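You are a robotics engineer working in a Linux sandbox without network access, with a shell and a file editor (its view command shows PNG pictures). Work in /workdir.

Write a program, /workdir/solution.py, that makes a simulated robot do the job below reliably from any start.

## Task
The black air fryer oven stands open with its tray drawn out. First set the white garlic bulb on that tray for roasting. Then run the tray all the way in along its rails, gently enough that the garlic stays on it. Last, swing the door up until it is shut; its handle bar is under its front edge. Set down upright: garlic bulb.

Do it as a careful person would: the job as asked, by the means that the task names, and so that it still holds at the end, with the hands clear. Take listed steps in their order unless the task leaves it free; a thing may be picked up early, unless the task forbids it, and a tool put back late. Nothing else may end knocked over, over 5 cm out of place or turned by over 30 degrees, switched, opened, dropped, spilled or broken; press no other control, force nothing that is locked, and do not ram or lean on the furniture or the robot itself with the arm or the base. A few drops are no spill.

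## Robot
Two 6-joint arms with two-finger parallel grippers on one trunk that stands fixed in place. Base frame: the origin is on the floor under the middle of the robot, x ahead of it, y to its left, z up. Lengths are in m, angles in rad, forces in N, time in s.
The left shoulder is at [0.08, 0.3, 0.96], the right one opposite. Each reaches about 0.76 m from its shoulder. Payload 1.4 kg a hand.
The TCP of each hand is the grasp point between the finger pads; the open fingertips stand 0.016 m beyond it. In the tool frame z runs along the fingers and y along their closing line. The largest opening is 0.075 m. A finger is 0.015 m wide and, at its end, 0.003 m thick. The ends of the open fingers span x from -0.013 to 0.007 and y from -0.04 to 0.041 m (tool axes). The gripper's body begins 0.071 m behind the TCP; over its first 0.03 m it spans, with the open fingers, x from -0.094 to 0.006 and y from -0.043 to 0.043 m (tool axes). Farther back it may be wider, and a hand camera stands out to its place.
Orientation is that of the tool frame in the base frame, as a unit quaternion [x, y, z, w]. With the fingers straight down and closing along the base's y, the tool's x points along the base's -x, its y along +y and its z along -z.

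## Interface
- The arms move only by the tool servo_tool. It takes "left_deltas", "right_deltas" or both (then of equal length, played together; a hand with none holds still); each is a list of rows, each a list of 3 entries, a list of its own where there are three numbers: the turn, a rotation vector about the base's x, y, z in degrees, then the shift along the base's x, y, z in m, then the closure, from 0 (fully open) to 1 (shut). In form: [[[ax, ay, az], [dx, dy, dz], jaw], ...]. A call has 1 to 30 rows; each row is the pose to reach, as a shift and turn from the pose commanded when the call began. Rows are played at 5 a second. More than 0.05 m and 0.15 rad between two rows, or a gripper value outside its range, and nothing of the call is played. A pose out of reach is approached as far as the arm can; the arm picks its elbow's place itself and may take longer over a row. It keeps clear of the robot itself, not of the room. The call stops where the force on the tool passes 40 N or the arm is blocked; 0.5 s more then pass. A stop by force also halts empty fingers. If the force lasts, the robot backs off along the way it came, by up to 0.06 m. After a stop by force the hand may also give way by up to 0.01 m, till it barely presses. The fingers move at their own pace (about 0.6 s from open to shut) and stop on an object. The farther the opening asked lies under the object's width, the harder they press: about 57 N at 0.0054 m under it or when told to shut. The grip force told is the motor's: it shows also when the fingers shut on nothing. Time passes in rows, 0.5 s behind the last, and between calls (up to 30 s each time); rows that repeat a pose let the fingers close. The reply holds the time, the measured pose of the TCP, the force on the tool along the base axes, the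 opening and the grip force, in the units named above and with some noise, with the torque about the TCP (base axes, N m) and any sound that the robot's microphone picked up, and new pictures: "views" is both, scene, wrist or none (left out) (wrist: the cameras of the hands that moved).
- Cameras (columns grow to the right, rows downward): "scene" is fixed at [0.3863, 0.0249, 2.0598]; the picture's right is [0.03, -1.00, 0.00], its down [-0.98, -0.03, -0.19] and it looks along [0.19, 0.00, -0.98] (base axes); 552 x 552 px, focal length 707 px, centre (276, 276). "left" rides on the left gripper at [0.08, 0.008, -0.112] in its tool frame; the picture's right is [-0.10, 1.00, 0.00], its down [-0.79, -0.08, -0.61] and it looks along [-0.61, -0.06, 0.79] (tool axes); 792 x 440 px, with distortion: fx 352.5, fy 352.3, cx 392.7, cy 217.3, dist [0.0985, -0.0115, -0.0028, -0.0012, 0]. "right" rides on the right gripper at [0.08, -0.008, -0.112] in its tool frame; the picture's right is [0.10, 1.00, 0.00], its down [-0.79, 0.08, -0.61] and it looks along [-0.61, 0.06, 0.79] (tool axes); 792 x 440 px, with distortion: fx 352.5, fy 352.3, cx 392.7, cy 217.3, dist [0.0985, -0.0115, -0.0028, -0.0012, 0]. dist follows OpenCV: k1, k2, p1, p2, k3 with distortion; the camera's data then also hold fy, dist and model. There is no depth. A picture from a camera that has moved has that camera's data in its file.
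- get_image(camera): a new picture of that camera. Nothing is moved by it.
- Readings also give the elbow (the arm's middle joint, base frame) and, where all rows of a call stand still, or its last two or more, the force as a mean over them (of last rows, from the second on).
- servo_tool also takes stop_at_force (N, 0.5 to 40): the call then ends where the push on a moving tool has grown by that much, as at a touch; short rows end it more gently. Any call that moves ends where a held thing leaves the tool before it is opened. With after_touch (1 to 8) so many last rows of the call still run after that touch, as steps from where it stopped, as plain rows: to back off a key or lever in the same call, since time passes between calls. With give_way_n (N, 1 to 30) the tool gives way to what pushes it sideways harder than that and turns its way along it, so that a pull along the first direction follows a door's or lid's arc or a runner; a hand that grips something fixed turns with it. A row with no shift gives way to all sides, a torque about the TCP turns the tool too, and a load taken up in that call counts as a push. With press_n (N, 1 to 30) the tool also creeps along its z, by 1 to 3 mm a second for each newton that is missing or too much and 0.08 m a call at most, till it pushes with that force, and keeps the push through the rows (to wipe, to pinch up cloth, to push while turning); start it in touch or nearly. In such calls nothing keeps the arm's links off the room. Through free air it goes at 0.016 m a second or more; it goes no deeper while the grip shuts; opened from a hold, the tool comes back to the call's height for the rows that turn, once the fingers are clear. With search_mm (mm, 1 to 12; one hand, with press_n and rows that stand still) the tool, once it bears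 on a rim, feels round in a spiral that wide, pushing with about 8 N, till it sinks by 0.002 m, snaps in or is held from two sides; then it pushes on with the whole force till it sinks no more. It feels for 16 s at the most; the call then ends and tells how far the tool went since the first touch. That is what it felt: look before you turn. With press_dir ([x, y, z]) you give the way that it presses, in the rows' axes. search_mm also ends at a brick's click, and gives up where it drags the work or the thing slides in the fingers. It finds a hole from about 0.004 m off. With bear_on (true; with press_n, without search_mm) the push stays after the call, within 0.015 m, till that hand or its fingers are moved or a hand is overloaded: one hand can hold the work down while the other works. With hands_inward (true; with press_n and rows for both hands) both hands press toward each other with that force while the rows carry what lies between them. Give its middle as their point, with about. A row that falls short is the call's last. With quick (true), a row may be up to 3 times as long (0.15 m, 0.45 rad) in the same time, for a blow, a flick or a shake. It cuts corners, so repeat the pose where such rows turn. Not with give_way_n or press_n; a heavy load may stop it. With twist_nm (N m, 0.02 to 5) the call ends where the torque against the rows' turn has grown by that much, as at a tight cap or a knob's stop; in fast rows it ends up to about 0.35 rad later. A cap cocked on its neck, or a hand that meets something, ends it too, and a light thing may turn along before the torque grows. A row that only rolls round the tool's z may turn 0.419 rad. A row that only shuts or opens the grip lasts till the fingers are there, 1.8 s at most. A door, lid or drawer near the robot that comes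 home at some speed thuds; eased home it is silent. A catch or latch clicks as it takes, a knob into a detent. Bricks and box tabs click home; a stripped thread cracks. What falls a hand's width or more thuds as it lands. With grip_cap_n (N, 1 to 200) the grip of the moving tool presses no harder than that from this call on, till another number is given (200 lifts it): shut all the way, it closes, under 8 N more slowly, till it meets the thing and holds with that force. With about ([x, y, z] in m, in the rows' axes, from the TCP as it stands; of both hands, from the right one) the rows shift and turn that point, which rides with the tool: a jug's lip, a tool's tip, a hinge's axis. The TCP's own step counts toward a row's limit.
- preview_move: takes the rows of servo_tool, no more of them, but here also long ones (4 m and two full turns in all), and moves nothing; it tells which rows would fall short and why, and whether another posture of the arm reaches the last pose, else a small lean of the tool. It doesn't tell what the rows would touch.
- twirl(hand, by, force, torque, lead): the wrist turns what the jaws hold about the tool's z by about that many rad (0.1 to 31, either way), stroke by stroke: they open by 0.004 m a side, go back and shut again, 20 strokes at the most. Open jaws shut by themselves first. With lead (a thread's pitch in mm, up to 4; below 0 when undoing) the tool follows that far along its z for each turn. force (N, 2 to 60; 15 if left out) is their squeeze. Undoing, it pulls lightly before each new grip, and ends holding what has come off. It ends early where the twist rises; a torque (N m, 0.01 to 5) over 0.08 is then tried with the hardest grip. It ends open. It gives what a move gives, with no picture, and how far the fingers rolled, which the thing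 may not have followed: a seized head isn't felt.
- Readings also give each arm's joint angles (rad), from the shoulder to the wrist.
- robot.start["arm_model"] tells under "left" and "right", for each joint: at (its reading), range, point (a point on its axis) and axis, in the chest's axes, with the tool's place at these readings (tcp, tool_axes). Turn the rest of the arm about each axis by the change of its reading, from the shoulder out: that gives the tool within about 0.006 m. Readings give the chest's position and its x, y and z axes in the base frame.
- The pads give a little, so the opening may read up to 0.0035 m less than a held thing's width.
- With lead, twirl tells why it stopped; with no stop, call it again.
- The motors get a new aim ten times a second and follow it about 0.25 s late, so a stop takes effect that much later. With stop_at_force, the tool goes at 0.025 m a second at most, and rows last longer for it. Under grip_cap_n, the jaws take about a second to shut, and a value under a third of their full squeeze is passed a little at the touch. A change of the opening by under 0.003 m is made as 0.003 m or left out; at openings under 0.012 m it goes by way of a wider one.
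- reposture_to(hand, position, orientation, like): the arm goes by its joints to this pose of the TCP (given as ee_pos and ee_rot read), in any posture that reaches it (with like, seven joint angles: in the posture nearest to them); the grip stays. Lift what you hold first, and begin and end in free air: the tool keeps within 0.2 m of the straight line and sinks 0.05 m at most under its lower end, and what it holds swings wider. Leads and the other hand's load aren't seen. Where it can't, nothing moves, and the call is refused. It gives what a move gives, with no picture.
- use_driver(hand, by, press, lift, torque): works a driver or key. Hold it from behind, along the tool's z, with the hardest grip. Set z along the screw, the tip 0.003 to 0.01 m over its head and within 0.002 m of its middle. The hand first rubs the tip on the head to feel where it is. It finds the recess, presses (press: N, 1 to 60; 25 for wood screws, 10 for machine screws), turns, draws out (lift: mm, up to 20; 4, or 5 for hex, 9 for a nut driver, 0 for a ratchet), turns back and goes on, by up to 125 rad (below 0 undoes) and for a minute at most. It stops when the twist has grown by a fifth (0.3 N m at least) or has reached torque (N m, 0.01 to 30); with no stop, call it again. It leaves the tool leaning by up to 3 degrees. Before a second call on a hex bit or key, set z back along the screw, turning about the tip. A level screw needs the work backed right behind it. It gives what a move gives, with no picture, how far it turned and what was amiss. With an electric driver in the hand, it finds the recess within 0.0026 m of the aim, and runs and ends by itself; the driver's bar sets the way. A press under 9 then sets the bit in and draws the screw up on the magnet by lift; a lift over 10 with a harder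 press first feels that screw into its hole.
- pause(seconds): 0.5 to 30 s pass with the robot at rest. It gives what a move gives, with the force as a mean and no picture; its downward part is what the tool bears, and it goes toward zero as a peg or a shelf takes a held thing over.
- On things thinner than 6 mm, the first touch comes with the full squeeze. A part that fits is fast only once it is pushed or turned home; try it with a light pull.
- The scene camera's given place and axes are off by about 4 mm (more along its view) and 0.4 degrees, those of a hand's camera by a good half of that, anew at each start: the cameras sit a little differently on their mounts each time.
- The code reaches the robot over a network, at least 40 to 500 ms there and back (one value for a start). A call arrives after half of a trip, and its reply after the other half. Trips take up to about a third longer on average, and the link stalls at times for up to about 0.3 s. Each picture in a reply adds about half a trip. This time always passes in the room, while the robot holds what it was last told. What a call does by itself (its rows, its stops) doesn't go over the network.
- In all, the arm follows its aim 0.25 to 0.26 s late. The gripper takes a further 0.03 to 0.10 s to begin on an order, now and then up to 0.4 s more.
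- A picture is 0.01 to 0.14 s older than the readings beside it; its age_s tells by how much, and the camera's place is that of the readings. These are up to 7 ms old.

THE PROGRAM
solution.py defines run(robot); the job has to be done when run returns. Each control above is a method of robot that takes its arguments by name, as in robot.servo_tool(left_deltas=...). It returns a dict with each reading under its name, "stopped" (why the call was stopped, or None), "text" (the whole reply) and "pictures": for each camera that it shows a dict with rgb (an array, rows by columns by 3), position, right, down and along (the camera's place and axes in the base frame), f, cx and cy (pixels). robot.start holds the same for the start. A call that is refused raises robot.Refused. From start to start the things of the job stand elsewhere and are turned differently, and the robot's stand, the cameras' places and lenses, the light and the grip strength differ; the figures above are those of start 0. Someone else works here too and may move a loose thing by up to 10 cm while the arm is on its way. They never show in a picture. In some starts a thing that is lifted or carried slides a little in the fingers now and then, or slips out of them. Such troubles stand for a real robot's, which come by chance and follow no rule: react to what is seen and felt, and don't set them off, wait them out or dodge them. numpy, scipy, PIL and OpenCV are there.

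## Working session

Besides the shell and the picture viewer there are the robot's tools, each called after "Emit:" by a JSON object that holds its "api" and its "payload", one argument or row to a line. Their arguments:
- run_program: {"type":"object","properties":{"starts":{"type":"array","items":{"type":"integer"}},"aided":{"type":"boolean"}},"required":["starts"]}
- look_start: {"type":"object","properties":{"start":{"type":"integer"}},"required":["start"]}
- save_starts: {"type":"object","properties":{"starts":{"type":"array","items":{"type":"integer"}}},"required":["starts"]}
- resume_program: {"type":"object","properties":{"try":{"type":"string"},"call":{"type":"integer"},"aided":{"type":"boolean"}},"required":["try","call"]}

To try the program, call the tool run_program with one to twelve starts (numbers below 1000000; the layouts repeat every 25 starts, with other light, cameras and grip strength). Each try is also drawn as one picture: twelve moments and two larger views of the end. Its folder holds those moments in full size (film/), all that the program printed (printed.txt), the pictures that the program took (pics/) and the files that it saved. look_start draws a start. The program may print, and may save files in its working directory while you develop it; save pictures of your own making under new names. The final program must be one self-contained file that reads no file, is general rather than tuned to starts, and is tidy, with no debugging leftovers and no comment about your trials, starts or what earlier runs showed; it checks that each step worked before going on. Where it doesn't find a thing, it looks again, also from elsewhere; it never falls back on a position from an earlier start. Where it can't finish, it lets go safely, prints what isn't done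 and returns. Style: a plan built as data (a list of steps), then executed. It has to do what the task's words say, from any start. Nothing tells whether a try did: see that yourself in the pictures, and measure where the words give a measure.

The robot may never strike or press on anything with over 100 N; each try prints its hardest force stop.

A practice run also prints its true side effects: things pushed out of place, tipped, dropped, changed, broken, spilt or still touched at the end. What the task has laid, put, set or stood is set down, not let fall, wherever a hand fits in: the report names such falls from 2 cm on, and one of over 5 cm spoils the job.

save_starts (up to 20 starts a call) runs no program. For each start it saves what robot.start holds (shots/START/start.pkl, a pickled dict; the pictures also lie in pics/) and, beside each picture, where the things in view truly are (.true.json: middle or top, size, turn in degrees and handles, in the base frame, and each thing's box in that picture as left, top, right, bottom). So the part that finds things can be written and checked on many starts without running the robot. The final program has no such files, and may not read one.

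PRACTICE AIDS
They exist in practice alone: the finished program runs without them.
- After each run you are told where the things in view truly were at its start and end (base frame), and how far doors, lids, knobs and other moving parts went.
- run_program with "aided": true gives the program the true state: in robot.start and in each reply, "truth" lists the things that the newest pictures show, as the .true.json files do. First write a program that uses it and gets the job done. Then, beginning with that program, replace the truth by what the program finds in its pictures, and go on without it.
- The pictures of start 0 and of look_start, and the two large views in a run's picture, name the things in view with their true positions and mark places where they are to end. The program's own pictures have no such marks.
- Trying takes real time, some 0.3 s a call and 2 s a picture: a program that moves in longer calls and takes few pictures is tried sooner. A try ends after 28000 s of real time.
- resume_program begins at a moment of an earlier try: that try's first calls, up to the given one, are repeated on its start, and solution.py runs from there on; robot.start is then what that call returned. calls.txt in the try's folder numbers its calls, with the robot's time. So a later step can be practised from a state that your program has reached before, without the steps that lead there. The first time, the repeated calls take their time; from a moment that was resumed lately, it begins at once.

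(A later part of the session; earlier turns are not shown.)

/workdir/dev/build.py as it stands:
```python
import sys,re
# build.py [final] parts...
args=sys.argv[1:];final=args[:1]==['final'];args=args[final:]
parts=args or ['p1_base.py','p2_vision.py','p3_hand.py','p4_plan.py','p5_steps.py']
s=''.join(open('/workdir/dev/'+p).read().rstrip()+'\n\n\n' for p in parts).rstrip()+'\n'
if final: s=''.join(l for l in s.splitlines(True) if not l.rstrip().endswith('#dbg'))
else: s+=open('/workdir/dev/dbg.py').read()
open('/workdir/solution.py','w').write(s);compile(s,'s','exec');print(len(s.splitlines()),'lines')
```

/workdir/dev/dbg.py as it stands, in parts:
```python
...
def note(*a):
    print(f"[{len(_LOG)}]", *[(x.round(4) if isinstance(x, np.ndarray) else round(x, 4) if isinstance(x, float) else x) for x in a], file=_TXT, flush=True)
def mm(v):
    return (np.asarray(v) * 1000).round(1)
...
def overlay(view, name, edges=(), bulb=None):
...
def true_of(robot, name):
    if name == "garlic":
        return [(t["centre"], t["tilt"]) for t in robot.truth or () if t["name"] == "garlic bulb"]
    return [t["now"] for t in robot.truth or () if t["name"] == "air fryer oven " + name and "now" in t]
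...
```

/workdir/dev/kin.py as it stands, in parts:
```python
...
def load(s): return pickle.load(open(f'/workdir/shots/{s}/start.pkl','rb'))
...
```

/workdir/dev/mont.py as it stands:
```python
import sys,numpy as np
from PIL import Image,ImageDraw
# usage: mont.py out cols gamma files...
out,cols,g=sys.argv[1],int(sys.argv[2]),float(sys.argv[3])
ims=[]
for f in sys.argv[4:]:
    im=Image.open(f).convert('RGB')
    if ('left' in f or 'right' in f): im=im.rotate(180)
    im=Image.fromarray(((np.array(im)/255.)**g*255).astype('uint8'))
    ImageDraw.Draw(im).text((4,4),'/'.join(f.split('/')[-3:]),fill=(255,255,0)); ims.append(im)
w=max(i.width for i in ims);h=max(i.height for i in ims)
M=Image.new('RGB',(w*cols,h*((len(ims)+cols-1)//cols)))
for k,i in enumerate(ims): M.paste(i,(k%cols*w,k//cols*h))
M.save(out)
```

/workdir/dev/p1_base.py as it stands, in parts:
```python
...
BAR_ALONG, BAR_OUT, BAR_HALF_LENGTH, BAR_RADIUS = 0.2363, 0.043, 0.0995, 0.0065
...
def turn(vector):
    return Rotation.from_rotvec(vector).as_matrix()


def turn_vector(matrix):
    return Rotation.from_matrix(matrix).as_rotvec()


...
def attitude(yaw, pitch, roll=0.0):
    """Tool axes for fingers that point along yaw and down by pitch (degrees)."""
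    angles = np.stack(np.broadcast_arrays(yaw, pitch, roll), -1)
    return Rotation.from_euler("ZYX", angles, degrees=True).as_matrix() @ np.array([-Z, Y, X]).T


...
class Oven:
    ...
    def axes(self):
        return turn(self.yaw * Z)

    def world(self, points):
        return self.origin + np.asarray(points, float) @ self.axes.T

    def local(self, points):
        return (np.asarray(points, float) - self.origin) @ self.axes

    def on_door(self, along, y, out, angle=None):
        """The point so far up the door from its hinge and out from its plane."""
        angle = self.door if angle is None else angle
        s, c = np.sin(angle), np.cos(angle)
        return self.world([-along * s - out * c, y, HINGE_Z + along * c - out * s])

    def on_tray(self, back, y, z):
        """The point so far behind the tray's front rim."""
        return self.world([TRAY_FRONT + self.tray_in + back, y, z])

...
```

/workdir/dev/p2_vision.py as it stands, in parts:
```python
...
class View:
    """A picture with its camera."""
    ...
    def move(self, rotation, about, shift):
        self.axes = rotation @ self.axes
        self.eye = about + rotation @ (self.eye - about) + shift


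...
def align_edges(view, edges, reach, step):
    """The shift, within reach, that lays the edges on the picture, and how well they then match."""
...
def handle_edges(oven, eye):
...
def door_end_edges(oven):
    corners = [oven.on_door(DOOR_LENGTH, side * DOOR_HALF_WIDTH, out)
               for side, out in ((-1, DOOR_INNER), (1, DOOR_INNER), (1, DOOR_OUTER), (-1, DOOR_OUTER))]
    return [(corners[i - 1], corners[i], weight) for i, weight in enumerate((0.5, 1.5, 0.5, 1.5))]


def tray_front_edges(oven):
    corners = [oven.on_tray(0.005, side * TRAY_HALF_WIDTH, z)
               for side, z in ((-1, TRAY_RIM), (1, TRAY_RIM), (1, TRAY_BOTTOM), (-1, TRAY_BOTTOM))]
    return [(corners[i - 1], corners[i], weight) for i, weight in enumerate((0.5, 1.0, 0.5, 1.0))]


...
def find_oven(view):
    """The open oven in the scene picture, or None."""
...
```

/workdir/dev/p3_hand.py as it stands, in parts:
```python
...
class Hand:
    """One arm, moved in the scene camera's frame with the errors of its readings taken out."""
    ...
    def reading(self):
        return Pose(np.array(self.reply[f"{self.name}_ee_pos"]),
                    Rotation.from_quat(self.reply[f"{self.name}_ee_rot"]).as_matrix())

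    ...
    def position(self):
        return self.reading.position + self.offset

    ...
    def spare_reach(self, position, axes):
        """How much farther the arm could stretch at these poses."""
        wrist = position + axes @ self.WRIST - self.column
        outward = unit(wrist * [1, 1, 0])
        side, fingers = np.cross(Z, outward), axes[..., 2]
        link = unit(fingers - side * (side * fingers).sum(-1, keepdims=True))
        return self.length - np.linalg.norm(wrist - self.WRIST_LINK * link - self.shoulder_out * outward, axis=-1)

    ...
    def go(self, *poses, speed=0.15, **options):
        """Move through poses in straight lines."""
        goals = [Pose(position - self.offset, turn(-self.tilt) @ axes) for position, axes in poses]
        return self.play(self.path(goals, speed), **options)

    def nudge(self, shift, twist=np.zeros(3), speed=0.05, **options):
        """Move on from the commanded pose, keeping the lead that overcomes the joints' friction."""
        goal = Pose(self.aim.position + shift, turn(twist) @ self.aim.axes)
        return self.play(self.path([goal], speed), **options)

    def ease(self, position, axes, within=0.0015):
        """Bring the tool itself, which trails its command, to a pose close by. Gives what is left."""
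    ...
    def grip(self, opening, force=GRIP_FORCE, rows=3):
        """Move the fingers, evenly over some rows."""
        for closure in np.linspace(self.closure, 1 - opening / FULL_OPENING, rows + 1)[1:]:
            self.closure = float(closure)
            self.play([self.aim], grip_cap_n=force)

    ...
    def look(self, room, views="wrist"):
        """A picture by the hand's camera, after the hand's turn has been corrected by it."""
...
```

```bash
cd /workdir && cut -c1-330 runs/006_start0/notes.txt; tail -n +18 runs/006_start13/notes.txt | cut -c1-260; cat runs/006_start0/printed.txt | tail -5
```

```text
    c1 l t3.0 n7 d[ 22.7 -22.7 145.2] j0.00 -> [ 330.1  280.4 1031. ] F[1.5, 1.0, 2.1] w0.0749 g0.0  
    c2 l t5.1 n6 d[ 114.7 -117.   -10. ] j0.00 -> [ 441.2  164.2 1018. ] F[-4.3, 3.2, -2.2] w0.0749 g0.1  
    c3 l t6.3 n1 d[0. 0. 0.] j0.00 -> [ 441.6  164.1 1018.7] F[-2.7, 2.5, -1.3] w0.0749 g0.1  
[4] front tilt [0.9 2.1 1.8] off [  5.5  -4.7 -10.2] 0.5543
    c4 l t11.9 n18 d[128.   63.5   4.2] j0.00 -> [ 513.3  225.8 1023. ] F[1.3, 0.0, -0.1] w0.0749 g0.1 stopped in row 18 (left hand): the force on the tool passed its limit at 40 N (the readings are from after the stop); the commanded pose is now the measured one ['stops so far: 1, the hardest at 40 N', 'stopped in row 18 (left 
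    c5 l t13.1 n1 d[0. 0. 0.] j0.00 -> [ 513.3  225.8 1022.9] F[0.3, 0.4, 0.4] w0.0749 g0.0  ['stops so far: 1, the hardest at 40 N']
[6] tray tilt [-0.7  3.7  1.3] off [ 13.6  -7.4 -13.7] 0.7945
    c6 l t18.9 n1 d[0. 0. 0.] j0.89 -> [ 512.9  226.3 1021.7] F[-0.4, 0.0, -0.2] w0.0087 g0.1  ['stops so far: 1, the hardest at 40 N']
    c7 l t21.5 n8 d[77.   5.2 -3. ] j0.89 -> [ 587.9  230.3 1023.3] F[-5.5, -0.1, -1.2] w0.0087 g0.1  ['stops so far: 1, the hardest at 40 N']
    c8 l t22.8 n1 d[ 2.   1.2 -4.6] j0.89 -> [ 589.6  230.3 1016.7] F[-3.3, 0.0, 0.1] w0.0087 g0.2  ['stops so far: 1, the hardest at 40 N']
    c9 l t23.9 n1 d[0.3 1.2 2. ] j0.89 -> [ 591.9  231.6 1021. ] F[-1.0, -0.7, 1.5] w0.0087 g0.0  ['stops so far: 1, the hardest at 40 N']
    c10 l t25.1 n1 d[-2.  -0.1 -2.3] j0.89 -> [ 591.7  232.6 1019.8] F[-3.7, -2.0, 0.7] w0.0087 g0.0  ['stops so far: 1, the hardest at 40 N']
[11] ease 0.0024
    c11 l t27.1 n5 d[33.6 -1.4  3.2] j0.89 -> [ 619.1  228.4 1016.3] F[-7.3, -1.9, 0.8] w0.0087 g0.0  ['stops so far: 1, the hardest at 40 N']
[12] push 1 [-130.9   56.6   82.8] [-5.3 -3.3 -2.1]
    c12 l t28.8 n3 d[22.4 -0.2 -0.3] j0.89 -> [ 641.5  228.4 1016.5] F[-10.1, -0.8, 1.0] w0.0087 g0.1  ['stops so far: 1, the hardest at 40 N']
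[13] push 2 [-108.4   56.7   83.3] [-5.3 -3.1 -1.6]
    c13 l t30.3 n3 d[22.4 -0.2 -0.3] j0.89 -> [ 664.7  228.8 1018.5] F[-12.3, -0.4, 0.5] w0.0087 g0.1  ['stops so far: 1, the hardest at 40 N']
[14] push 3 [-85.   57.2  85.7] [-4.5 -2.5  0.7]
    c14 l t31.8 n3 d[22.4 -0.2 -0.3] j0.89 -> [ 687.   228.3 1016.5] F[-12.5, -0.7, -1.3] w0.0087 g0.1  ['stops so far: 1, the hardest at 40 N']
[15] push 4 [-62.6  56.9  83.9] [-4.6 -2.9 -1. ]
    c15 l t33.4 n3 d[22.4 -0.2 -0.3] j0.89 -> [ 708.5  228.9 1016.7] F[-8.4, 0.3, -0.2] w0.0087 g0.1  ['stops so far: 1, the hardest at 40 N']
[16] push 5 [-41.   57.7  84.5] [-5.5 -2.1 -0.4]
    c16 l t34.9 n3 d[22.4 -0.2 -0.3] j0.89 -> [ 731.9  229.  1017. ] F[-4.4, 0.0, -1.1] w0.0087 g0.1  ['stops so far: 1, the hardest at 40 N']
[17] push 6 [-17.5  58.   85.1] [-4.5 -1.8  0.2]
    c17 l t36.5 n3 d[22.4 -0.2 -0.3] j0.89 -> [ 754.2  228.8 1016.7] F[-16.2, 0.0, -0.8] w0.0087 g0.1  ['stops so far: 1, the hardest at 40 N']
[18] push 7 [ 4.8 58.  85.1] [-4.6 -1.8  0.2]
    c18 l t37.8 n2 d[13.4 -0.1 -0.3] j0.89 -> [ 767.   229.5 1016.7] F[-14.4, 0.3, -0.5] w0.0087 g0.1  ['stops so far: 1, the hardest at 40 N']
[19] push 8 [17.7 58.7 85.4] [-5.3 -1.   0.5]
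    c19 l t39.0 n1 d[ 7.9 -0.1 -0.3] j0.89 -> [ 767.6  227.3 1015.8] F[-19.5, 2.9, 3.8] w0.0087 g0.0  ['stops so far: 1, the hardest at 40 N']
[20] push 9 [18.1 55.8 84.4] [-12.6  -3.2  -0. ]
    c20 l t40.1 n1 d[0. 0. 0.] j0.89 -> [ 767.6  227.3 1016.1] F[-22.2, 2.4, 1.2] w0.0087 g0.0  ['stops so far: 1, the hardest at 40 N']
[21] [-0.0]
    c21 l t43.9 n12 d[-335.6   -0.2   21.9] j0.89 -> [ 447.2  231.4 1041.4] F[5.6, 0.2, 0.8] w0.0087 g0.0  ['stops so far: 1, the hardest at 40 N']
    c22 l t45.5 n1 d[0. 0. 0.] j0.00 -> [ 445.8  231.1 1038.4] F[2.6, 0.6, -1.3] w0.0749 g0.0  ['stops so far: 1, the hardest at 40 N']
    c23 l t46.9 n3 d[ -0.2 -20.  -70. ] j0.00 -> [445.8 212.5 972.4] F[0.3, 1.7, 3.9] w0.0749 g0.0  ['stops so far: 1, the hardest at 40 N']
    c24 l t48.1 n1 d[0. 0. 0.] j0.00 -> [445.7 212.4 972.2] F[0.2, 1.2, 2.8] w0.0749 g0.1  ['stops so far: 1, the hardest at 40 N']
[25] door tilt [-1.   3.1  1.2] off [ 16.9  -6.3 -12.9] 0.6238
[25] [-0.0]
    c25 l t54.7 n1 d[0. 0. 0.] j1.00 -> [445.6 212.1 968.1] F[1.9, -0.5, -2.5] w0.0 g0.1  ['stops so far: 1, the hardest at 40 N']
    c26 l t56.5 n4 d[33.1 -2.  -4.8] j1.00 -> [476.  209.1 965.8] F[-1.3, -1.8, -2.7] w0.0 g0.1  ['stops so far: 1, the hardest at 40 N']
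    c27 l t57.7 n1 d[ 2.7  1.  -2.5] j1.00 -> [478.6 209.2 962.4] F[-4.4, -1.5, 3.2] w0.0 g0.0  ['stops so far: 1, the hardest at 40 N']
[28] ease 0.0013
    c28 l t59.5 n4 d[30.   0.6 -1.4] j1.00 -> [508.7 211.  963.7] F[-5.3, -0.1, 2.0] w0.0 g0.0  ['stops so far: 1, the hardest at 40 N']
    c29 l t60.6 n1 d[-0.1 -1.2 -2.7] j1.00 -> [508.  210.3 960.3] F[-1.3, -0.3, -1.0] w0.0 g0.1  ['stops so far: 1, the hardest at 40 N']
[30] ease 0.001
    c30 l t61.7 n1 d[0. 0. 0.] j1.00 -> [508.3 210.3 960.3] F[-1.7, -0.2, 1.1] w0.0 g0.0  ['stops so far: 1, the hardest at 40 N']
[31] [81.9]
    c31 l t65.1 n11 d[20.3  0.9 91.3] j1.00 -> [512.2 211.6 976.2] F[-13.4, 2.2, -7.0] w0.0 g0.1  ['stops so far: 1, the hardest at 40 N']
    c32 l t66.2 n1 d[0. 0. 0.] j1.00 -> [512.2 211.5 976.4] F[-10.4, 0.9, -7.4] w0.0 g0.1  ['stops so far: 1, the hardest at 40 N']
[33] [80.9]
    c33 l t68.8 n7 d[-62.9   5.2   1.3] j1.00 -> [ 469.6  215.7 1047.4] F[4.5, -1.4, -0.4] w0.0 g0.0  ['stops so far: 1, the hardest at 40 N']
    c34 l t70.4 n1 d[0. 0. 0.] j0.00 -> [ 468.6  215.5 1049.6] F[1.5, -0.3, -0.5] w0.0749 g0.1  ['stops so far: 1, the hardest at 40 N']
    c35 l t71.6 n1 d[0. 0. 0.] j0.00 -> [ 468.6  215.5 1049.6] F[2.2, -0.1, 0.0] w0.0749 g0.0  ['stops so far: 1, the hardest at 40 N']
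[36] [81.9]
    c37 l t77.0 n1 d[0. 0. 0.] j0.00 -> [ 468.5  215.5 1049.6] F[0.4, -0.2, -0.6] w0.0749 g0.0  ['stops so far: 1, the hardest at 40 N']
[38] [81.9]
[38] (np.float64(0.7019193994591773), np.float64(81.5))
    c13 l t24.6 n3 d[22.4  0.  -0.3] j0.89 -> [630.5  75.4 985.8] F[-11.8, 3.0, -0.1] w0.0079 g0.0  
[14] push 3 [-89.2  53.4  81. ] [-8.6 -6.3 -3.8]
    c14 l t25.8 n3 d[22.4  0.  -0.3] j0.89 -> [654.5  74.5 987.5] F[-9.0, 2.3, -0.3] w0.0079 g0.0  
[15] push 4 [-65.1  52.4  83.1] [-7.  -7.2 -1.8]
    c15 l t27.2 n3 d[22.4  0.  -0.3] j0.89 -> [677.4  74.6 988.3] F[-11.0, 3.7, 0.2] w0.0079 g0.0  
[16] push 5 [-42.1  52.5  84.2] [-6.5 -7.1 -0.6]
    c16 l t28.4 n3 d[22.4  0.  -0.3] j0.89 -> [700.6  74.3 988. ] F[-13.0, 3.1, -0.5] w0.0079 g0.1  
[17] push 6 [-18.8  52.1  84.2] [-5.7 -7.5 -0.6]
    c17 l t29.5 n3 d[22.4  0.  -0.3] j0.89 -> [722.2  73.7 988. ] F[-15.4, 4.2, -0.2] w0.0079 g0.1  
[18] push 7 [ 2.9 51.6 84.6] [-6.5 -8.1 -0.3]
    c18 l t30.5 n2 d[13.4  0.  -0.3] j0.89 -> [736.4  73.5 987.9] F[-11.4, 1.9, 0.3] w0.0079 g0.2  
[19] push 8 [17.1 51.4 84.8] [-5.8 -8.3 -0.1]
    c19 l t31.4 n1 d[ 7.9  0.  -0.3] j0.89 -> [738.5  72.6 987.4] F[0.1, 0.7, 0.1] w0.0079 g0.1 stopped in row 1 (left hand): the force on the tool passed its limit at 40 N (the readings are from after the stop); the commanded pose is now the measured one ['st
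[20] push 9 [19.2 50.3 84.4] [-11.6  -9.2  -0.2]
    c20 l t32.2 n1 d[0. 0. 0.] j0.89 -> [738.4  72.3 987.3] F[-0.3, -0.5, 0.3] w0.0079 g0.1  ['stops so far: 1, the hardest at 40 N']
[21] [-0.0]
    c21 l t35.3 n12 d[-324.1    6.    22.1] j0.89 -> [ 418.2   76.3 1013.4] F[3.9, -2.0, -1.2] w0.0079 g0.2  ['stops so far: 1, the hardest at 40 N']
    c22 l t36.5 n1 d[0. 0. 0.] j0.00 -> [ 416.8   77.3 1010.1] F[1.2, -0.9, -0.5] w0.0749 g0.1  ['stops so far: 1, the hardest at 40 N']
    c23 l t37.6 n3 d[  0. -20. -70.] j0.00 -> [417.8  57.1 943.5] F[0.3, 0.1, 3.5] w0.0749 g0.1  ['stops so far: 1, the hardest at 40 N']
    c24 l t38.4 n1 d[0. 0. 0.] j0.00 -> [417.7  57.  943.5] F[0.7, -0.2, 2.5] w0.0749 g0.1  ['stops so far: 1, the hardest at 40 N']
[25] door tilt [-4.7 -2.  -1.6] off [-15.5  -0.7  17.1] 0.6858
[25] [-0.0]
    c25 l t44.4 n1 d[0. 0. 0.] j1.00 -> [417.9  57.4 943.2] F[-0.5, -0.5, 1.8] w0.0 g0.1  ['stops so far: 1, the hardest at 40 N']
    c26 l t45.8 n4 d[35.9  0.7 -9.9] j1.00 -> [449.7  60.5 929.8] F[-1.9, 1.1, -3.6] w0.0 g0.0  ['stops so far: 1, the hardest at 40 N']
    c27 l t46.5 n1 d[ 4.1 -2.4  3.5] j1.00 -> [453.7  58.1 931.6] F[-1.8, 0.3, -0.5] w0.0 g0.0  ['stops so far: 1, the hardest at 40 N']
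    c28 l t47.3 n1 d[ 0.1 -0.   1.7] j1.00 -> [454.5  58.6 930. ] F[-0.1, -0.9, -2.4] w0.0 g0.1  ['stops so far: 1, the hardest at 40 N']
    c29 l t48.1 n1 d[-0.7 -0.5  3.3] j1.00 -> [454.4  58.7 932.5] F[-0.9, -1.7, -0.2] w0.0 g0.1  ['stops so far: 1, the hardest at 40 N']
[30] ease 0.0012
    c30 l t49.2 n3 d[29.4 -0.6 -1.5] j1.00 -> [482.3  57.4 938.9] F[-3.2, 0.0, 1.9] w0.0 g0.2  ['stops so far: 1, the hardest at 40 N']
    c31 l t50.0 n1 d[ 1.5  0.7 -7.9] j1.00 -> [483.8  57.6 931.6] F[-3.0, 0.2, 2.2] w0.0 g0.0  ['stops so far: 1, the hardest at 40 N']
[32] ease 0.0007
    c32 l t50.8 n1 d[0. 0. 0.] j1.00 -> [483.8  57.7 931.7] F[-2.8, 0.8, 1.9] w0.0 g0.3  ['stops so far: 1, the hardest at 40 N']
[33] [81.8]
    c33 l t53.7 n11 d[20.7  1.9 88.7] j1.00 -> [481.5  63.  945.3] F[-13.2, 3.7, -6.4] w0.0 g0.0  ['stops so far: 1, the hardest at 40 N']
    c34 l t54.5 n1 d[0. 0. 0.] j1.00 -> [481.6  63.  945.4] F[-13.4, 3.6, -6.6] w0.0 g0.1  ['stops so far: 1, the hardest at 40 N']
[35] [80.7]
    c35 l t56.6 n7 d[-62.9   5.2   1.3] j1.00 -> [ 446.3   64.7 1016.1] F[4.2, -2.4, -1.1] w0.0 g0.0  ['stops so far: 1, the hardest at 40 N']
    c36 l t57.8 n1 d[0. 0. 0.] j0.00 -> [ 446.2   64.5 1016.9] F[2.0, -1.6, -0.6] w0.0749 g0.0  ['stops so far: 1, the hardest at 40 N']
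    c37 l t58.6 n1 d[0. 0. 0.] j0.00 -> [ 446.1   64.5 1016.8] F[2.2, -0.6, -0.1] w0.0749 g0.1  ['stops so far: 1, the hardest at 40 N']
[38] [81.9]
    c39 l t63.0 n1 d[0. 0. 0.] j0.00 -> [ 446.    64.5 1016.7] F[1.9, -1.5, 0.1] w0.0749 g0.1  ['stops so far: 1, the hardest at 40 N']
[40] [81.9]
[40] (np.float64(0.679417317735665), np.float64(81.5))
```

```bash
cd /workdir/dev && cat > lg.py <<'E'
from tv import *
def ypr(R): return Rotation.from_matrix(R @ np.array([-Z, Y, X])).as_euler("ZYX", degrees=True).round(1)
L=pickle.load(open(f'/workdir/runs/{sys.argv[1]}/log.pkl','rb'));h=sys.argv[2]
for i in range(int(sys.argv[3]),int(sys.argv[4])+1):
    n,kw,r=L[i]
    print(i,r[h+'_ee_pos'],ypr(Rotation.from_quat(r[h+'_ee_rot']).as_matrix()),r[h+'_joint angles'],r[h+'_wrist_force'],r[h+'_moment'])
if len(sys.argv)>5: print(L[int(sys.argv[5])][2]['text'][:1500])
E
python3 lg.py 006_start0 left 29 34 31; python3 lg.py 006_start13 left 31 35; cd ..; ls runs/006_start0/pics runs/006_start0; python3 dev/mont.py pics/m.png 2 0.7 $(ls runs/006_start0/pics/*_left.png | tail -n 5 | head -4)
```

```text
29 [0.508, 0.2103, 0.9603] [ -6.2   5.3 -88.9] [0.098, 0.33, 0.0, 2.597, -1.265, 1.56, 1.55] [-1.3, -0.3, -1.0] [0.01, -0.11, 0.03]
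30 [0.5083, 0.2103, 0.9603] [ -6.2   5.3 -88.9] [0.098, 0.33, 0.0, 2.597, -1.264, 1.56, 1.55] [-1.7, -0.2, 1.1] [0.01, -0.05, 0.02]
31 [0.5122, 0.2116, 0.9762] [ -5.8  17.7 -88.3] [0.096, 0.098, 0.0, 2.464, -0.682, 1.564, 1.539] [-13.4, 2.2, -7.0] [-0.11, -0.12, 0.22]
32 [0.5122, 0.2115, 0.9764] [ -5.8  17.7 -88.3] [0.096, 0.098, 0.0, 2.464, -0.682, 1.564, 1.539] [-10.4, 0.9, -7.4] [-0.12, -0.1, 0.32]
33 [0.4696, 0.2157, 1.0474] [ -6.    4.7 -88.5] [0.093, -0.169, 0.0, 2.627, -0.805, 1.559, 1.543] [4.5, -1.4, -0.4] [0.05, 0.06, -0.01]
34 [0.4686, 0.2155, 1.0496] [ -6.1   4.2 -89.2] [0.094, -0.173, 0.0, 2.632, -0.815, 1.56, 1.555] [1.5, -0.3, -0.5] [0.0, 0.01, -0.02]
time: 65.1
left_ee_pos: [0.5122, 0.2116, 0.9762]
left_ee_rot: [-0.532, 0.607, -0.432, 0.402]
left_wrist_force: [-13.4, 2.2, -7.0]
left_moment: [-0.11, -0.12, 0.22]
left_gripper_width: 0.0
left_grip_force: 0.1
left_joint angles: [0.096, 0.098, 0.0, 2.464, -0.682, 1.564, 1.539]
left_elbow: [0.1059, 0.296, 1.223]
right_ee_pos: [0.3965, -0.2995, 0.8846]
right_ee_rot: [-0.005, 1.0, -0.003, -0.001]
right_wrist_force: [0.6, -0.4, -0.3]
right_moment: [0.0, 0.0, 0.02]
right_gripper_width: 0.0749
right_grip_force: 0.1
right_joint angles: [0.005, 0.466, 0.0, 1.63, 1.047, 1.578, -0.005]
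right_elbow: [0.1989, -0.2991, 1.1959]
left joints allow a turn about the tool's z of: [3.491, -0.349]
chest position: [-0.0003, 0.0, 0.9599]
chest axes: [[1.0, 0.0, 0.0002], [0.0, 1.0, -0.0001], [-0.0002, 0.0001, 1.0]]
stops so far: 1, the hardest at 40 N
31 [0.4838, 0.0576, 0.9316] [ -2.6  10.3 -85.4] [0.628, 0.426, 0.0, 2.443, -1.086, 2.143, 1.607] [-3.0, 0.2, 2.2] [0.0, -0.02, 0.03]
32 [0.4838, 0.0577, 0.9317] [ -2.6  10.3 -85.4] [0.628, 0.426, 0.0, 2.443, -1.086, 2.143, 1.609] [-2.8, 0.8, 1.9] [-0.07, -0.03, 0.11]
33 [0.4815, 0.063, 0.9453] [ -1.9  21.5 -77.9] [0.607, 0.223, 0.0, 2.334, -0.55, 2.1, 1.593] [-13.2, 3.7, -6.4] [-0.22, -0.24, 0.3]
34 [0.4816, 0.063, 0.9454] [ -1.9  21.5 -77.9] [0.607, 0.223, 0.0, 2.334, -0.55, 2.1, 1.593] [-13.4, 3.6, -6.6] [-0.31, -0.29, 0.26]
35 [0.4463, 0.0647, 1.0161] [ -2.8  10.1 -84.9] [0.684, 0.01, 0.0, 2.482, -0.705, 2.194, 1.611] [4.2, -2.4, -1.1] [0.08, 0.02, -0.05]
runs/006_start0:
calls.txt
film
film.png
log.pkl
notes.txt
ov_004_front.jpg
ov_006_tray.jpg
ov_025_door.jpg
ov_038_raised.jpg
pics
printed.txt
solution.py

runs/006_start0/pics:
000_left.json
000_left.png
000_right.json
000_right.png
000_scene.json
000_scene.png
004_left.json
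004_left.png
007_left.json
007_left.png
026_left.json
026_left.png
026_scene.json
026_scene.png
031_left.json
031_left.png
039_left.json
039_left.png
041_left.json
041_left.png
045_left.json
045_left.png
048_left.json
048_left.png
```

View /workdir/pics/m.png

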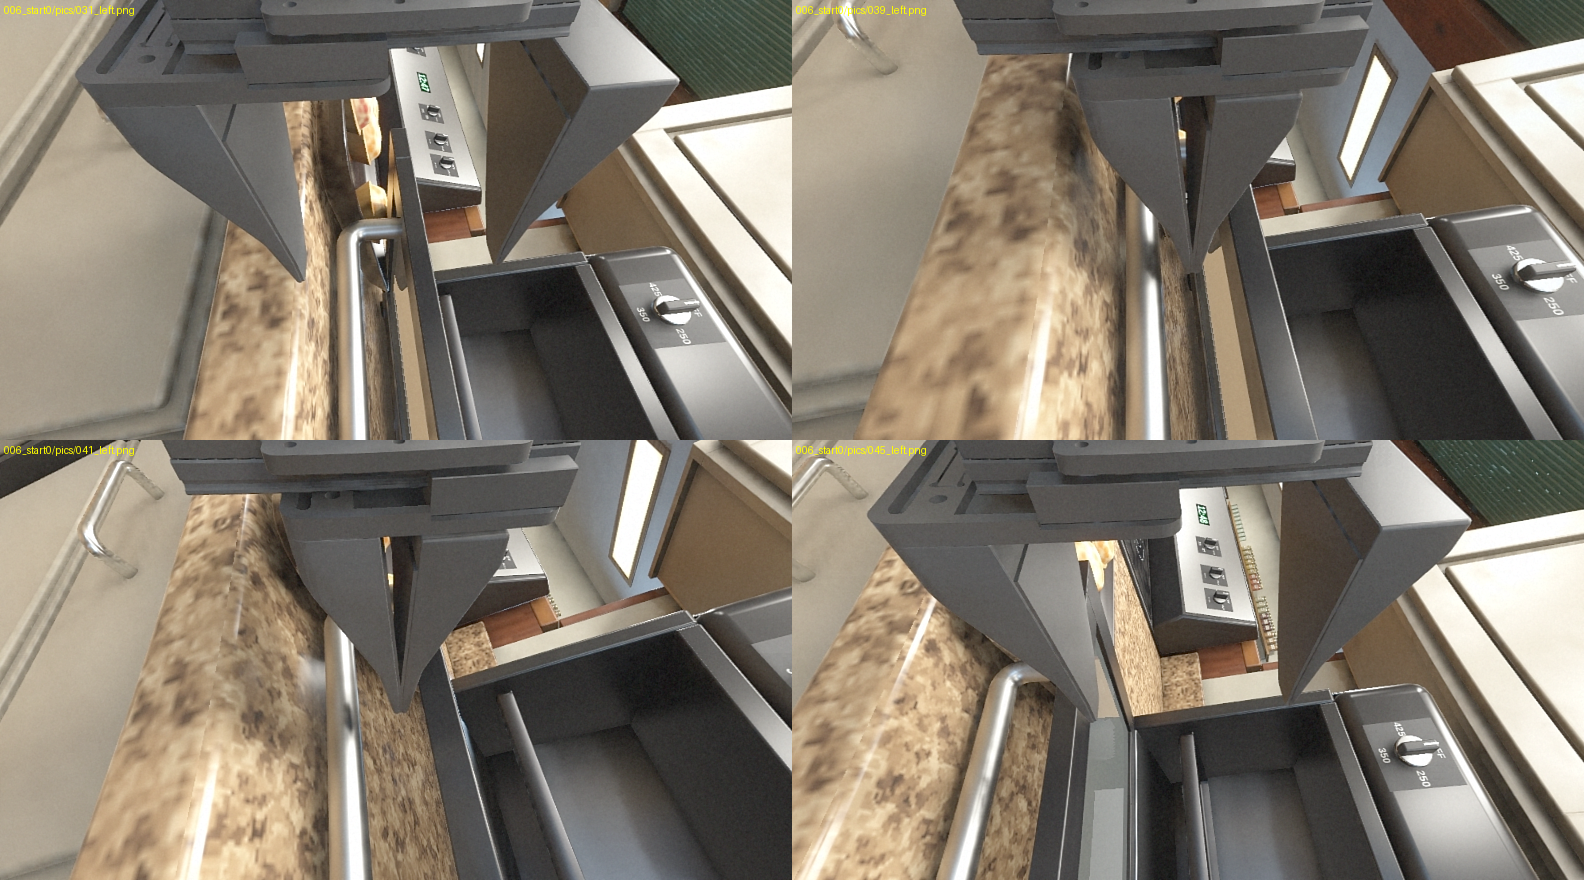

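```bash
cd /workdir/dev && cat > e4.py <<'E'
def sight(hand, oven, edges, reach, name):
    view = hand.look(oven.axes)
    shift, match = align_edges(view, edges(view), (reach,) * 3, reach / 8)
    hand.offset = hand.offset - shift
    view.move(np.eye(3), view.eye, -shift); overlay(view, name, edges(view))
    note(name, 'tilt', np.degrees(hand.tilt).round(1), 'off', mm(hand.offset), match)

def run(robot):
    L, R = Hand(robot, 'left'), Hand(robot, 'right')
    oven = find_oven(View(robot.start['pictures']['scene']))
    L.go(([0.33, 0.28, 1.03], attitude(0, 45)))
    allE = lambda v: handle_edges(oven, v.eye) + door_end_edges(oven) + tray_front_edges(oven)
    L.go((oven.world([-0.333, 0, 0.106]), attitude(-10, 30)))
    sight(L, oven, allE, 0.03, 'front')
    y = 0.06
    L.grip(0.008, rows=1)
    L.go((oven.world([-0.30, y, 0.11]), attitude(-10, 22, -90)), (oven.world([-0.2, y, 0.1]), attitude(-10, 22, -90)))
    sight(L, oven, lambda v: tray_front_edges(oven), 0.006, 'tray')
    def tip(p, A): return p - A @ [0, 0, 0.016], A
    note('ease', L.ease(*tip(oven.on_tray(-0.012, y, 0.085), attitude(-10, 22, -90))))
    L.go(tip(oven.on_tray(0.16, y, 0.085), attitude(-12, 12, -90)), speed=0.05)
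    for k in range(12):
        p = L.position; L.nudge(0.003 * X); note('push', mm(oven.local(L.position + L.axes @ [0, 0, .016])), mm(L.position - p))
        if L.aim.position[0] - L.reading.position[0] > 0.009: break
    oven.tray_in = 0.17
    L.go((oven.world([-0.1, y, 0.11]), attitude(-10, 15, -90)), (oven.world([-0.32, y, 0.11]), attitude(-10, 15, -90)))
    L.grip(0.075, rows=1)
    y = 0.04
    A = attitude(0, 22, -90)
    L.go((oven.world([-0.30, y, 0.07]), A))
    sight(L, oven, allE, 0.01, 'door'); note(true_of(robot, 'tray'))
    W = 0.022
    L.grip(W, rows=1)
    low = np.array([0, W / 2 + 0.003, 0.016]); low[1] *= -np.sign(A[2, 1])
    def lowtip(): return mm(oven.local(L.position + L.axes @ low))
    note('ease', L.ease(oven.world([-0.272, y, 0.008]) - A @ low, A), lowtip())
    for k in range(5):
        L.nudge(-0.004 * Z); note('down', lowtip(), ypr(L.axes))
    L.look(oven.axes)
    for k in range(9):
        L.nudge((0.016 if k == 0 else 0.005) * X); note('in', lowtip(), ypr(L.axes), mm(L.aim.position - L.reading.position))
        if k in (3, 5, 8): L.look(oven.axes); note(true_of(robot, 'door'))
        if L.aim.position[0] - L.reading.position[0] > 0.016: break
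    L.grip(0, 20, rows=1); L.look(oven.axes); note(true_of(robot, 'door'), lowtip())
    hinge = oven.on_door(0, y, 0)
    hold = (oven.on_door(BAR_ALONG, y, BAR_OUT) - L.position) @ L.axes; note('hold', mm(hold))
    def angle():
        d = oven.local(L.position + L.axes @ hold) - oven.local(hinge)
        return np.degrees(np.arctan2(-d[0], d[2]) - np.arctan2(BAR_OUT, BAR_ALONG)), np.hypot(d[0], d[2])
    for k in range(24):
        a = angle()[0]; b = max(a - (6 if a > 70 else 9 if a > 12 else 3), -3)
        p = L.position + L.axes @ hold
        B = attitude(-12 * (1 - b / 82), np.interp(b, [0, 60, 82], [0, 8, 22]), -90)
        goal = hinge + turn(np.radians(a - b) * oven.axes[:, 1]) @ (p - hinge) - B @ hold
        ok = L.nudge(goal - L.position, turn_vector(B @ L.axes.T), speed=0.06, views='wrist')
        note('swing', b, angle(), true_of(robot, 'door'), ypr(L.axes), mm(L.aim.position - L.reading.position), L.spare_reach(*L.aim))
        if not ok or (a < 8 and a - angle()[0] < 0.6): break
    L.grip(0.04, rows=1)
    L.nudge(-0.07 * L.axes[:, 2]); L.grip(0.075, rows=1)
    oven.door = 0.
    sight(L, oven, lambda v: handle_edges(oven, v.eye), 0.01, 'shut'); note(true_of(robot, 'door'))
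    L.go(([0.4, 0.28, 1.1], attitude(0, 20, -45)), ([0.33, 0.28, 1.03], attitude(0, 45)), views='both')
E
python3 build.py p1_base.py p2_vision.py p3_hand.py e4.py
```

```text
693 lines
```

Emit:
{"api": "run_program", "payload": {
  "starts": [0],
  "aided": true
}}

```text
start 0: the program ran to its end; ended at 97 s after 53 calls; force stops 1, the hardest at 40 N; side effects: none; picture: runs/007_start0/film.png
truly, at the start (base frame, m): garlic bulb middle [0.638, -0.131, 0.943], turned 160.0 degrees; air fryer oven tray top [0.745, 0.17, 0.993], turned -90.0 degrees; air fryer oven tray middle [0.745, 0.17, 0.993], slid to 0.17 (shut 0.0, open 0.17); air fryer oven door middle [0.642, 0.17, 0.948], turned to 81.8 degrees (shut 0.0, open 88.0); fruit tartlet middle [0.53, 0.4, 0.933]; hulled strawberry middle [0.625, -0.208, 0.932], turned -180.0 degrees; snack tray middle [0.585, 0.43, 0.925], turned -176.0 degrees; fruit tartlet middle [0.55, 0.5, 0.933]; fruit tartlet middle [0.6, 0.43, 0.933]; fruit tartlet middle [0.63, 0.351, 0.932]; fruit tartlet middle [0.63, 0.51, 0.933]; can drawer middle [0.744, -0.11, 0.746], slid to 0.0 (shut 0.0, open 0.432)
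truly, at the end (base frame, m): garlic bulb middle [0.638, -0.131, 0.943], turned 160.0 degrees; air fryer oven tray middle [0.915, 0.17, 0.993], slid to 0.0 (shut 0.0, open 0.17); air fryer oven door middle [0.642, 0.17, 0.95], turned to 80.9 degrees (shut 0.0, open 88.0); hulled strawberry middle [0.625, -0.208, 0.932], turned -180.0 degrees; fruit tartlet middle [0.535, 0.4, 0.933]; snack tray middle [0.589, 0.432, 0.925], turned -175.0 degrees; fruit tartlet middle [0.552, 0.501, 0.933]; fruit tartlet middle [0.604, 0.432, 0.933]; fruit tartlet middle [0.633, 0.352, 0.933]; fruit tartlet middle [0.632, 0.512, 0.933]; can drawer middle [0.744, -0.11, 0.746], slid to 0.0 (shut 0.0, open 0.432)
truly, parts that move: air fryer oven tray slides from 0 (shut) to 170 (open) mm: 170 at the start, -0 to 170 on the way, 0 at the end; air fryer oven door turns from 0 (shut) to 88 (open) degrees: 81.8 at the start, 73.7 to 81.9 on the way, 80.9 at the end; can drawer slides from 0 (shut) to 432 (open) mm: 0 at the start, 0 to 0 on the way, 0 at the end; air fryer oven dial turns from 0 (shut) to 270 (open) degrees: 0 at the start, 0 to 0 on the way, 0 at the end; utensil top drawer slides from 0 (shut) to 432 (open) mm: 0 at the start, 0 to 0 on the way, 0 at the end
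```

```bash
cd /workdir && cut -c1-200 runs/007_start0/notes.txt
```

```text
    c1 l t3.0 n7 d[ 22.7 -22.7 145.2] j0.00 -> [ 329.5  280.2 1030.4] F[2.3, 1.2, 3.2] w0.0749 g0.0  
    c2 l t5.1 n6 d[ 114.7 -117.   -10. ] j0.00 -> [ 441.   164.1 1018.6] F[-5.8, 4.5, -3.2] w0.0749 g0.1  
    c3 l t6.3 n1 d[0. 0. 0.] j0.00 -> [ 441.1  164.1 1018.6] F[-2.4, 1.8, -0.6] w0.0749 g0.1  
[4] front tilt [0.9 2.1 1.7] off [  5.9  -4.4 -10.4] 0.5562
    c4 l t12.4 n1 d[0. 0. 0.] j0.89 -> [ 441.2  163.7 1019.1] F[-2.4, 2.4, -1.3] w0.008 g0.0  
    c5 l t16.9 n18 d[127.7  63.2   4.4] j0.89 -> [ 570.8  225.6 1028.6] F[-8.3, -1.0, -0.9] w0.008 g0.1  
    c6 l t18.1 n1 d[0. 0. 0.] j0.89 -> [ 571.1  225.8 1028.5] F[-5.0, -1.0, -0.4] w0.008 g0.0  
[7] tray tilt [-0.8  3.6  1.4] off [ 10.6  -4.5 -12.7] 0.6981
    c7 l t19.9 n3 d[ 21.9   2.7 -10.8] j0.89 -> [ 592.4  227.9 1013.7] F[-4.7, -1.5, -0.5] w0.008 g0.1  
    c8 l t21.2 n1 d[0.6 0.6 4. ] j0.89 -> [ 594.6  228.9 1017.7] F[-2.4, 0.3, 0.3] w0.008 g0.0  
    c9 l t22.4 n1 d[-1.6 -0.4  0. ] j0.89 -> [ 594.5  228.6 1017.9] F[1.9, 0.0, -0.3] w0.008 g0.1  
    c10 l t23.6 n1 d[-1.5 -0.1 -0.2] j0.89 -> [ 593.3  228.2 1015.8] F[2.7, 0.2, 0.5] w0.008 g0.1  
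[11] ease 0.002
    c11 l t28.1 n18 d[172.5  -1.4  -2.4] j0.89 -> [ 760.3  225.1 1014.6] F[-10.8, 0.2, 1.0] w0.008 g0.2  
    c12 l t29.5 n1 d[3. 0. 0.] j0.89 -> [ 764.6  225.4 1014.8] F[-9.5, -0.2, -0.6] w0.008 g0.0  
[13] push [12.3 57.7 84.6] [4.3 0.3 0.2]
    c13 l t30.6 n1 d[3. 0. 0.] j0.89 -> [ 767.2  225.1 1014.6] F[-16.8, -0.1, -0.6] w0.008 g0.0  
[14] push [14.8 57.3 84.3] [ 2.6 -0.3 -0.2]
    c14 l t31.7 n1 d[3. 0. 0.] j0.89 -> [ 767.4  223.9 1014.6] F[-18.0, 0.1, 0.4] w0.008 g0.1  
[15] push [15.  55.9 84.1] [ 0.2 -1.2  0. ]
    c15 l t33.0 n1 d[3. 0. 0.] j0.89 -> [ 767.5  222.9 1014.7] F[-20.4, 1.6, 0.0] w0.008 g0.1  
[16] push [15.  54.6 84.1] [ 0.1 -1.   0.1]
    c16 l t34.1 n1 d[3. 0. 0.] j0.89 -> [ 767.8  222.7 1014.6] F[-23.3, 1.8, 1.1] w0.0076 g0.1  
[17] push [15.2 54.2 83.9] [ 0.3 -0.2 -0.1]
    c17 l t37.4 n12 d[-331.7   -0.4   21.7] j0.89 -> [ 449.6  227.  1035.8] F[4.3, -0.1, 0.6] w0.008 g0.1  
    c18 l t39.0 n1 d[0. 0. 0.] j0.00 -> [ 448.7  227.4 1034.4] F[3.3, 0.8, -0.2] w0.0749 g0.1  
    c19 l t40.3 n2 d[ 19.8 -20.2 -40. ] j0.00 -> [464.1 208.5 996.2] F[-5.9, 1.6, 0.1] w0.0749 g0.2  
    c20 l t41.6 n1 d[0. 0. 0.] j0.00 -> [464.1 208.3 995.8] F[-2.7, 1.4, -0.7] w0.0749 g0.1  
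[21] door tilt [-0.3  3.   1.5] off [ 13.9  -3.7 -13.2] 0.663
[21] [-0.0]
    c21 l t47.3 n1 d[0. 0. 0.] j0.71 -> [464.9 207.5 996. ] F[-2.4, 1.0, -0.7] w0.0209 g0.1  
    c22 l t49.4 n5 d[ 17.7  -1.4 -41.8] j0.71 -> [482.  206.2 952. ] F[-3.3, 0.3, 2.4] w0.0209 g0.0  
    c23 l t50.6 n1 d[ 0.6 -0.1  2.2] j0.71 -> [482.9 205.1 954.3] F[-3.5, -0.3, 0.4] w0.0209 g0.1  
[24] ease 0.0011 [-271.7   38.9    8.1]
    c24 l t51.7 n1 d[ 0.  0. -4.] j0.71 -> [484.4 204.8 952.8] F[-2.1, -0.7, 1.9] w0.0209 g0.1  
[25] down [-270.    38.7    6.7] [ -0.2  21.6 -90. ]
    c25 l t52.8 n1 d[ 0.  0. -4.] j0.71 -> [485.9 204.9 950.3] F[-0.7, 0.0, 4.7] w0.0209 g0.1  
[26] down [-268.4   38.7    4.2] [ -0.3  21.4 -90.2]
    c26 l t54.0 n1 d[ 0.  0. -4.] j0.71 -> [486.9 205.3 948.1] F[-0.3, -0.5, 2.9] w0.0209 g0.1  
[27] down [-267.4   39.1    2. ] [ -0.3  21.2 -90.2]
    c27 l t55.2 n1 d[ 0.  0. -4.] j0.71 -> [488.  205.1 945.7] F[-0.5, -1.0, 3.0] w0.0209 g0.1  
[28] down [-266.2   38.9   -0.3] [ -0.3  21.  -90.2]
    c28 l t56.3 n1 d[ 0.  0. -4.] j0.71 -> [488.2 204.8 945.3] F[-1.4, -0.1, 3.4] w0.0209 g0.1  
[29] down [-265.8   38.6   -0.6] [ -0.4  20.2 -90.4]
    c29 l t57.5 n1 d[0. 0. 0.] j0.71 -> [488.2 204.9 945.3] F[-0.9, -0.3, 3.4] w0.0209 g0.1  
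    c30 l t59.2 n2 d[16.  0.  0.] j0.71 -> [501.1 204.8 945.1] F[-4.9, -0.8, 2.5] w0.0209 g0.0  
[31] in [-252.8   38.5   -0.7] [ -0.8  19.9 -90.7] [ 0.5  0.9 -8. ]
    c31 l t60.3 n1 d[5. 0. 0.] j0.71 -> [507.  204.2 945. ] F[-4.6, -0.3, 3.0] w0.0209 g0.2  
[32] in [-246.8   38.    -0.8] [ -0.7  19.7 -90.8] [-0.4  1.5 -7.9]
    c32 l t61.5 n1 d[5. 0. 0.] j0.71 -> [511.3 204.7 945.2] F[-4.3, -0.6, 2.5] w0.0209 g0.0  
[33] in [-242.5   38.5   -0.6] [ -0.8  19.9 -90.8] [ 0.3  1.  -8.1]
    c33 l t62.7 n1 d[5. 0. 0.] j0.71 -> [516.3 203.9 945. ] F[-6.3, -0.2, 3.3] w0.0209 g0.0  
[34] in [-237.5   37.7   -0.8] [ -0.8  19.9 -90.8] [ 0.3  1.8 -7.9]
    c34 l t63.7 n1 d[0. 0. 0.] j0.71 -> [516.5 204.2 945.1] F[-4.5, -0.3, 1.2] w0.0209 g0.1  
[35] [81.9]
    c35 l t65.2 n1 d[5. 0. 0.] j0.71 -> [518.2 204.  944.9] F[-10.8, 0.7, 4.4] w0.0209 g0.1  
[36] in [-235.7   37.8   -1. ] [ -1.   20.  -90.8] [ 3.4  1.7 -7.8]
    c36 l t66.3 n1 d[5. 0. 0.] j0.71 -> [523.7 203.7 944.8] F[-11.8, 1.1, 4.5] w0.0209 g0.1  
[37] in [-230.2   37.5   -1.1] [ -1.2  20.1 -90.8] [ 2.9  2.  -7.7]
    c37 l t67.4 n1 d[0. 0. 0.] j0.71 -> [523.7 203.7 944.9] F[-10.0, 1.1, 4.3] w0.0209 g0.1  
[38] [81.3]
    c38 l t68.8 n1 d[5. 0. 0.] j0.71 -> [526.4 203.3 944.6] F[-12.6, 0.2, 4.9] w0.0209 g0.0  
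[39] in [-227.5   37.1   -1.3] [ -1.3  20.2 -90.9] [ 5.2  2.4 -7.5]
    c39 l t70.3 n1 d[5. 0. 0.] j0.71 -> [530.6 201.8 946. ] F[0.0, 0.2, 0.4] w0.0209 g0.0 stopped in row 1 (left hand): the force on the tool passed its limit at 40 N (the readings are from after the 
[40] in [-223.3   35.6    0.1] [ -1.6  20.1 -91.1] [0. 0. 0.]
    c40 l t71.4 n1 d[5. 0. 0.] j0.71 -> [530.9 202.  945.8] F[-10.0, 2.0, -0.3] w0.0209 g0.4  ['stops so far: 1, the hardest at 40 N']
[41] in [-223.    35.8   -0.1] [ -1.6  20.2 -91. ] [ 4.7 -0.2  0.2]
    c41 l t72.6 n1 d[0. 0. 0.] j0.71 -> [530.9 202.  945.6] F[-9.2, 1.0, 0.6] w0.0213 g0.1  ['stops so far: 1, the hardest at 40 N']
[42] [80.8]
    c42 l t74.5 n1 d[0. 0. 0.] j1.00 -> [530.2 202.1 942.2] F[-9.0, 0.1, 1.2] w0.0133 g17.9  ['stops so far: 1, the hardest at 40 N']
    c43 l t75.8 n1 d[0. 0. 0.] j1.00 -> [530.2 202.1 942.2] F[-9.0, 0.5, 1.6] w0.0133 g17.3  ['stops so far: 1, the hardest at 40 N']
[44] [80.7] [-224.    35.9   -3.8]
[44] hold [-3.7  5.8 -4.4]
    c44 l t77.6 n3 d[ 0.2 -0.  25.4] j1.00 -> [530.  201.1 944.4] F[4.6, -0.1, -8.2] w0.0133 g17.8  ['stops so far: 1, the hardest at 40 N']
[45] swing 75.8 (np.float64(81.25686344051508), np.float64(0.24034286149849082)) [80.6] [ -1.5  21.7 -90.7] [ 5.8  0.7 27. ] 0.277
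    c45 l t79.5 n3 d[ 0.4 -0.  25.5] j1.00 -> [529.8 200.3 954.3] F[3.6, 0.0, -7.5] w0.0133 g17.4  ['stops so far: 1, the hardest at 40 N']
[46] swing 75.2569 (np.float64(78.91834599779658), np.float64(0.24042405841401393)) [78.5] [ -1.   20.7 -90.4] [ 6.4  1.5 42.7] 0.2771
    c46 l t81.3 n3 d[ 1.3 -0.1 25.6] j1.00 -> [530.2 202.3 965.8] F[4.6, -0.4, -8.3] w0.0133 g18.8  ['stops so far: 1, the hardest at 40 N']
[47] swing 72.9183 (np.float64(76.20452636099387), np.float64(0.24036415678834006)) [75.9] [ -0.9  19.3 -89.9] [ 7.3 -0.6 56.7] 0.2757
    c47 l t83.0 n3 d[ 2.4 -0.1 25.5] j1.00 -> [530.5 201.9 974.2] F[-1.9, -1.3, -6.9] w0.0137 g19.2  ['stops so far: 1, the hardest at 40 N']
[48] swing 70.2045 (np.float64(74.23323194996307), np.float64(0.24057431976224003)) [74.0] [ -1.2  17.8 -89.6] [ 9.4 -0.3 73.8] 0.2722
    c48 l t85.3 n3 d[ 3.3 -0.1 25.4] j1.00 -> [529.8 201.8 973.4] F[3.7, -1.5, -0.9] w0.0133 g18.2 stopped in row 3 (left hand): the arm was blocked; the commanded pose is now the measured one ['stops
[49] swing 68.2332 (np.float64(74.44250451400437), np.float64(0.2412025228279919)) [73.7] [ -2.   18.4 -90.8] [0. 0. 0.] 0.2792
    c49 l t86.8 n1 d[0. 0. 0.] j0.47 -> [528.1 202.1 971.5] F[-0.5, -0.1, -2.1] w0.0403 g0.1  ['stops so far: 2, the hardest at 40 N']
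    c50 l t89.4 n8 d[-66.4   2.3  22. ] j0.47 -> [ 467.2  204.  1009.7] F[3.7, 0.4, -1.6] w0.0403 g0.0  ['stops so far: 2, the hardest at 40 N']
    c51 l t90.8 n1 d[0. 0. 0.] j0.00 -> [ 467.   204.4 1008.9] F[2.6, 1.2, -0.5] w0.0749 g0.1  ['stops so far: 2, the hardest at 40 N']
    c52 l t92.0 n1 d[0. 0. 0.] j0.00 -> [ 467.   204.4 1008.8] F[3.4, 0.3, -0.3] w0.0749 g0.1  ['stops so far: 2, the hardest at 40 N']
[53] shut tilt [-0.5  3.   1.3] off [14.2 -5.  -3.8] 0.5265
[53] [80.9]
    c53 l t96.3 n15 d[-147.6   80.8   38.4] j0.00 -> [ 317.9  284.2 1044.4] F[-0.3, 1.9, 0.2] w0.0749 g0.0  ['stops so far: 2, the hardest at 40 N']
```

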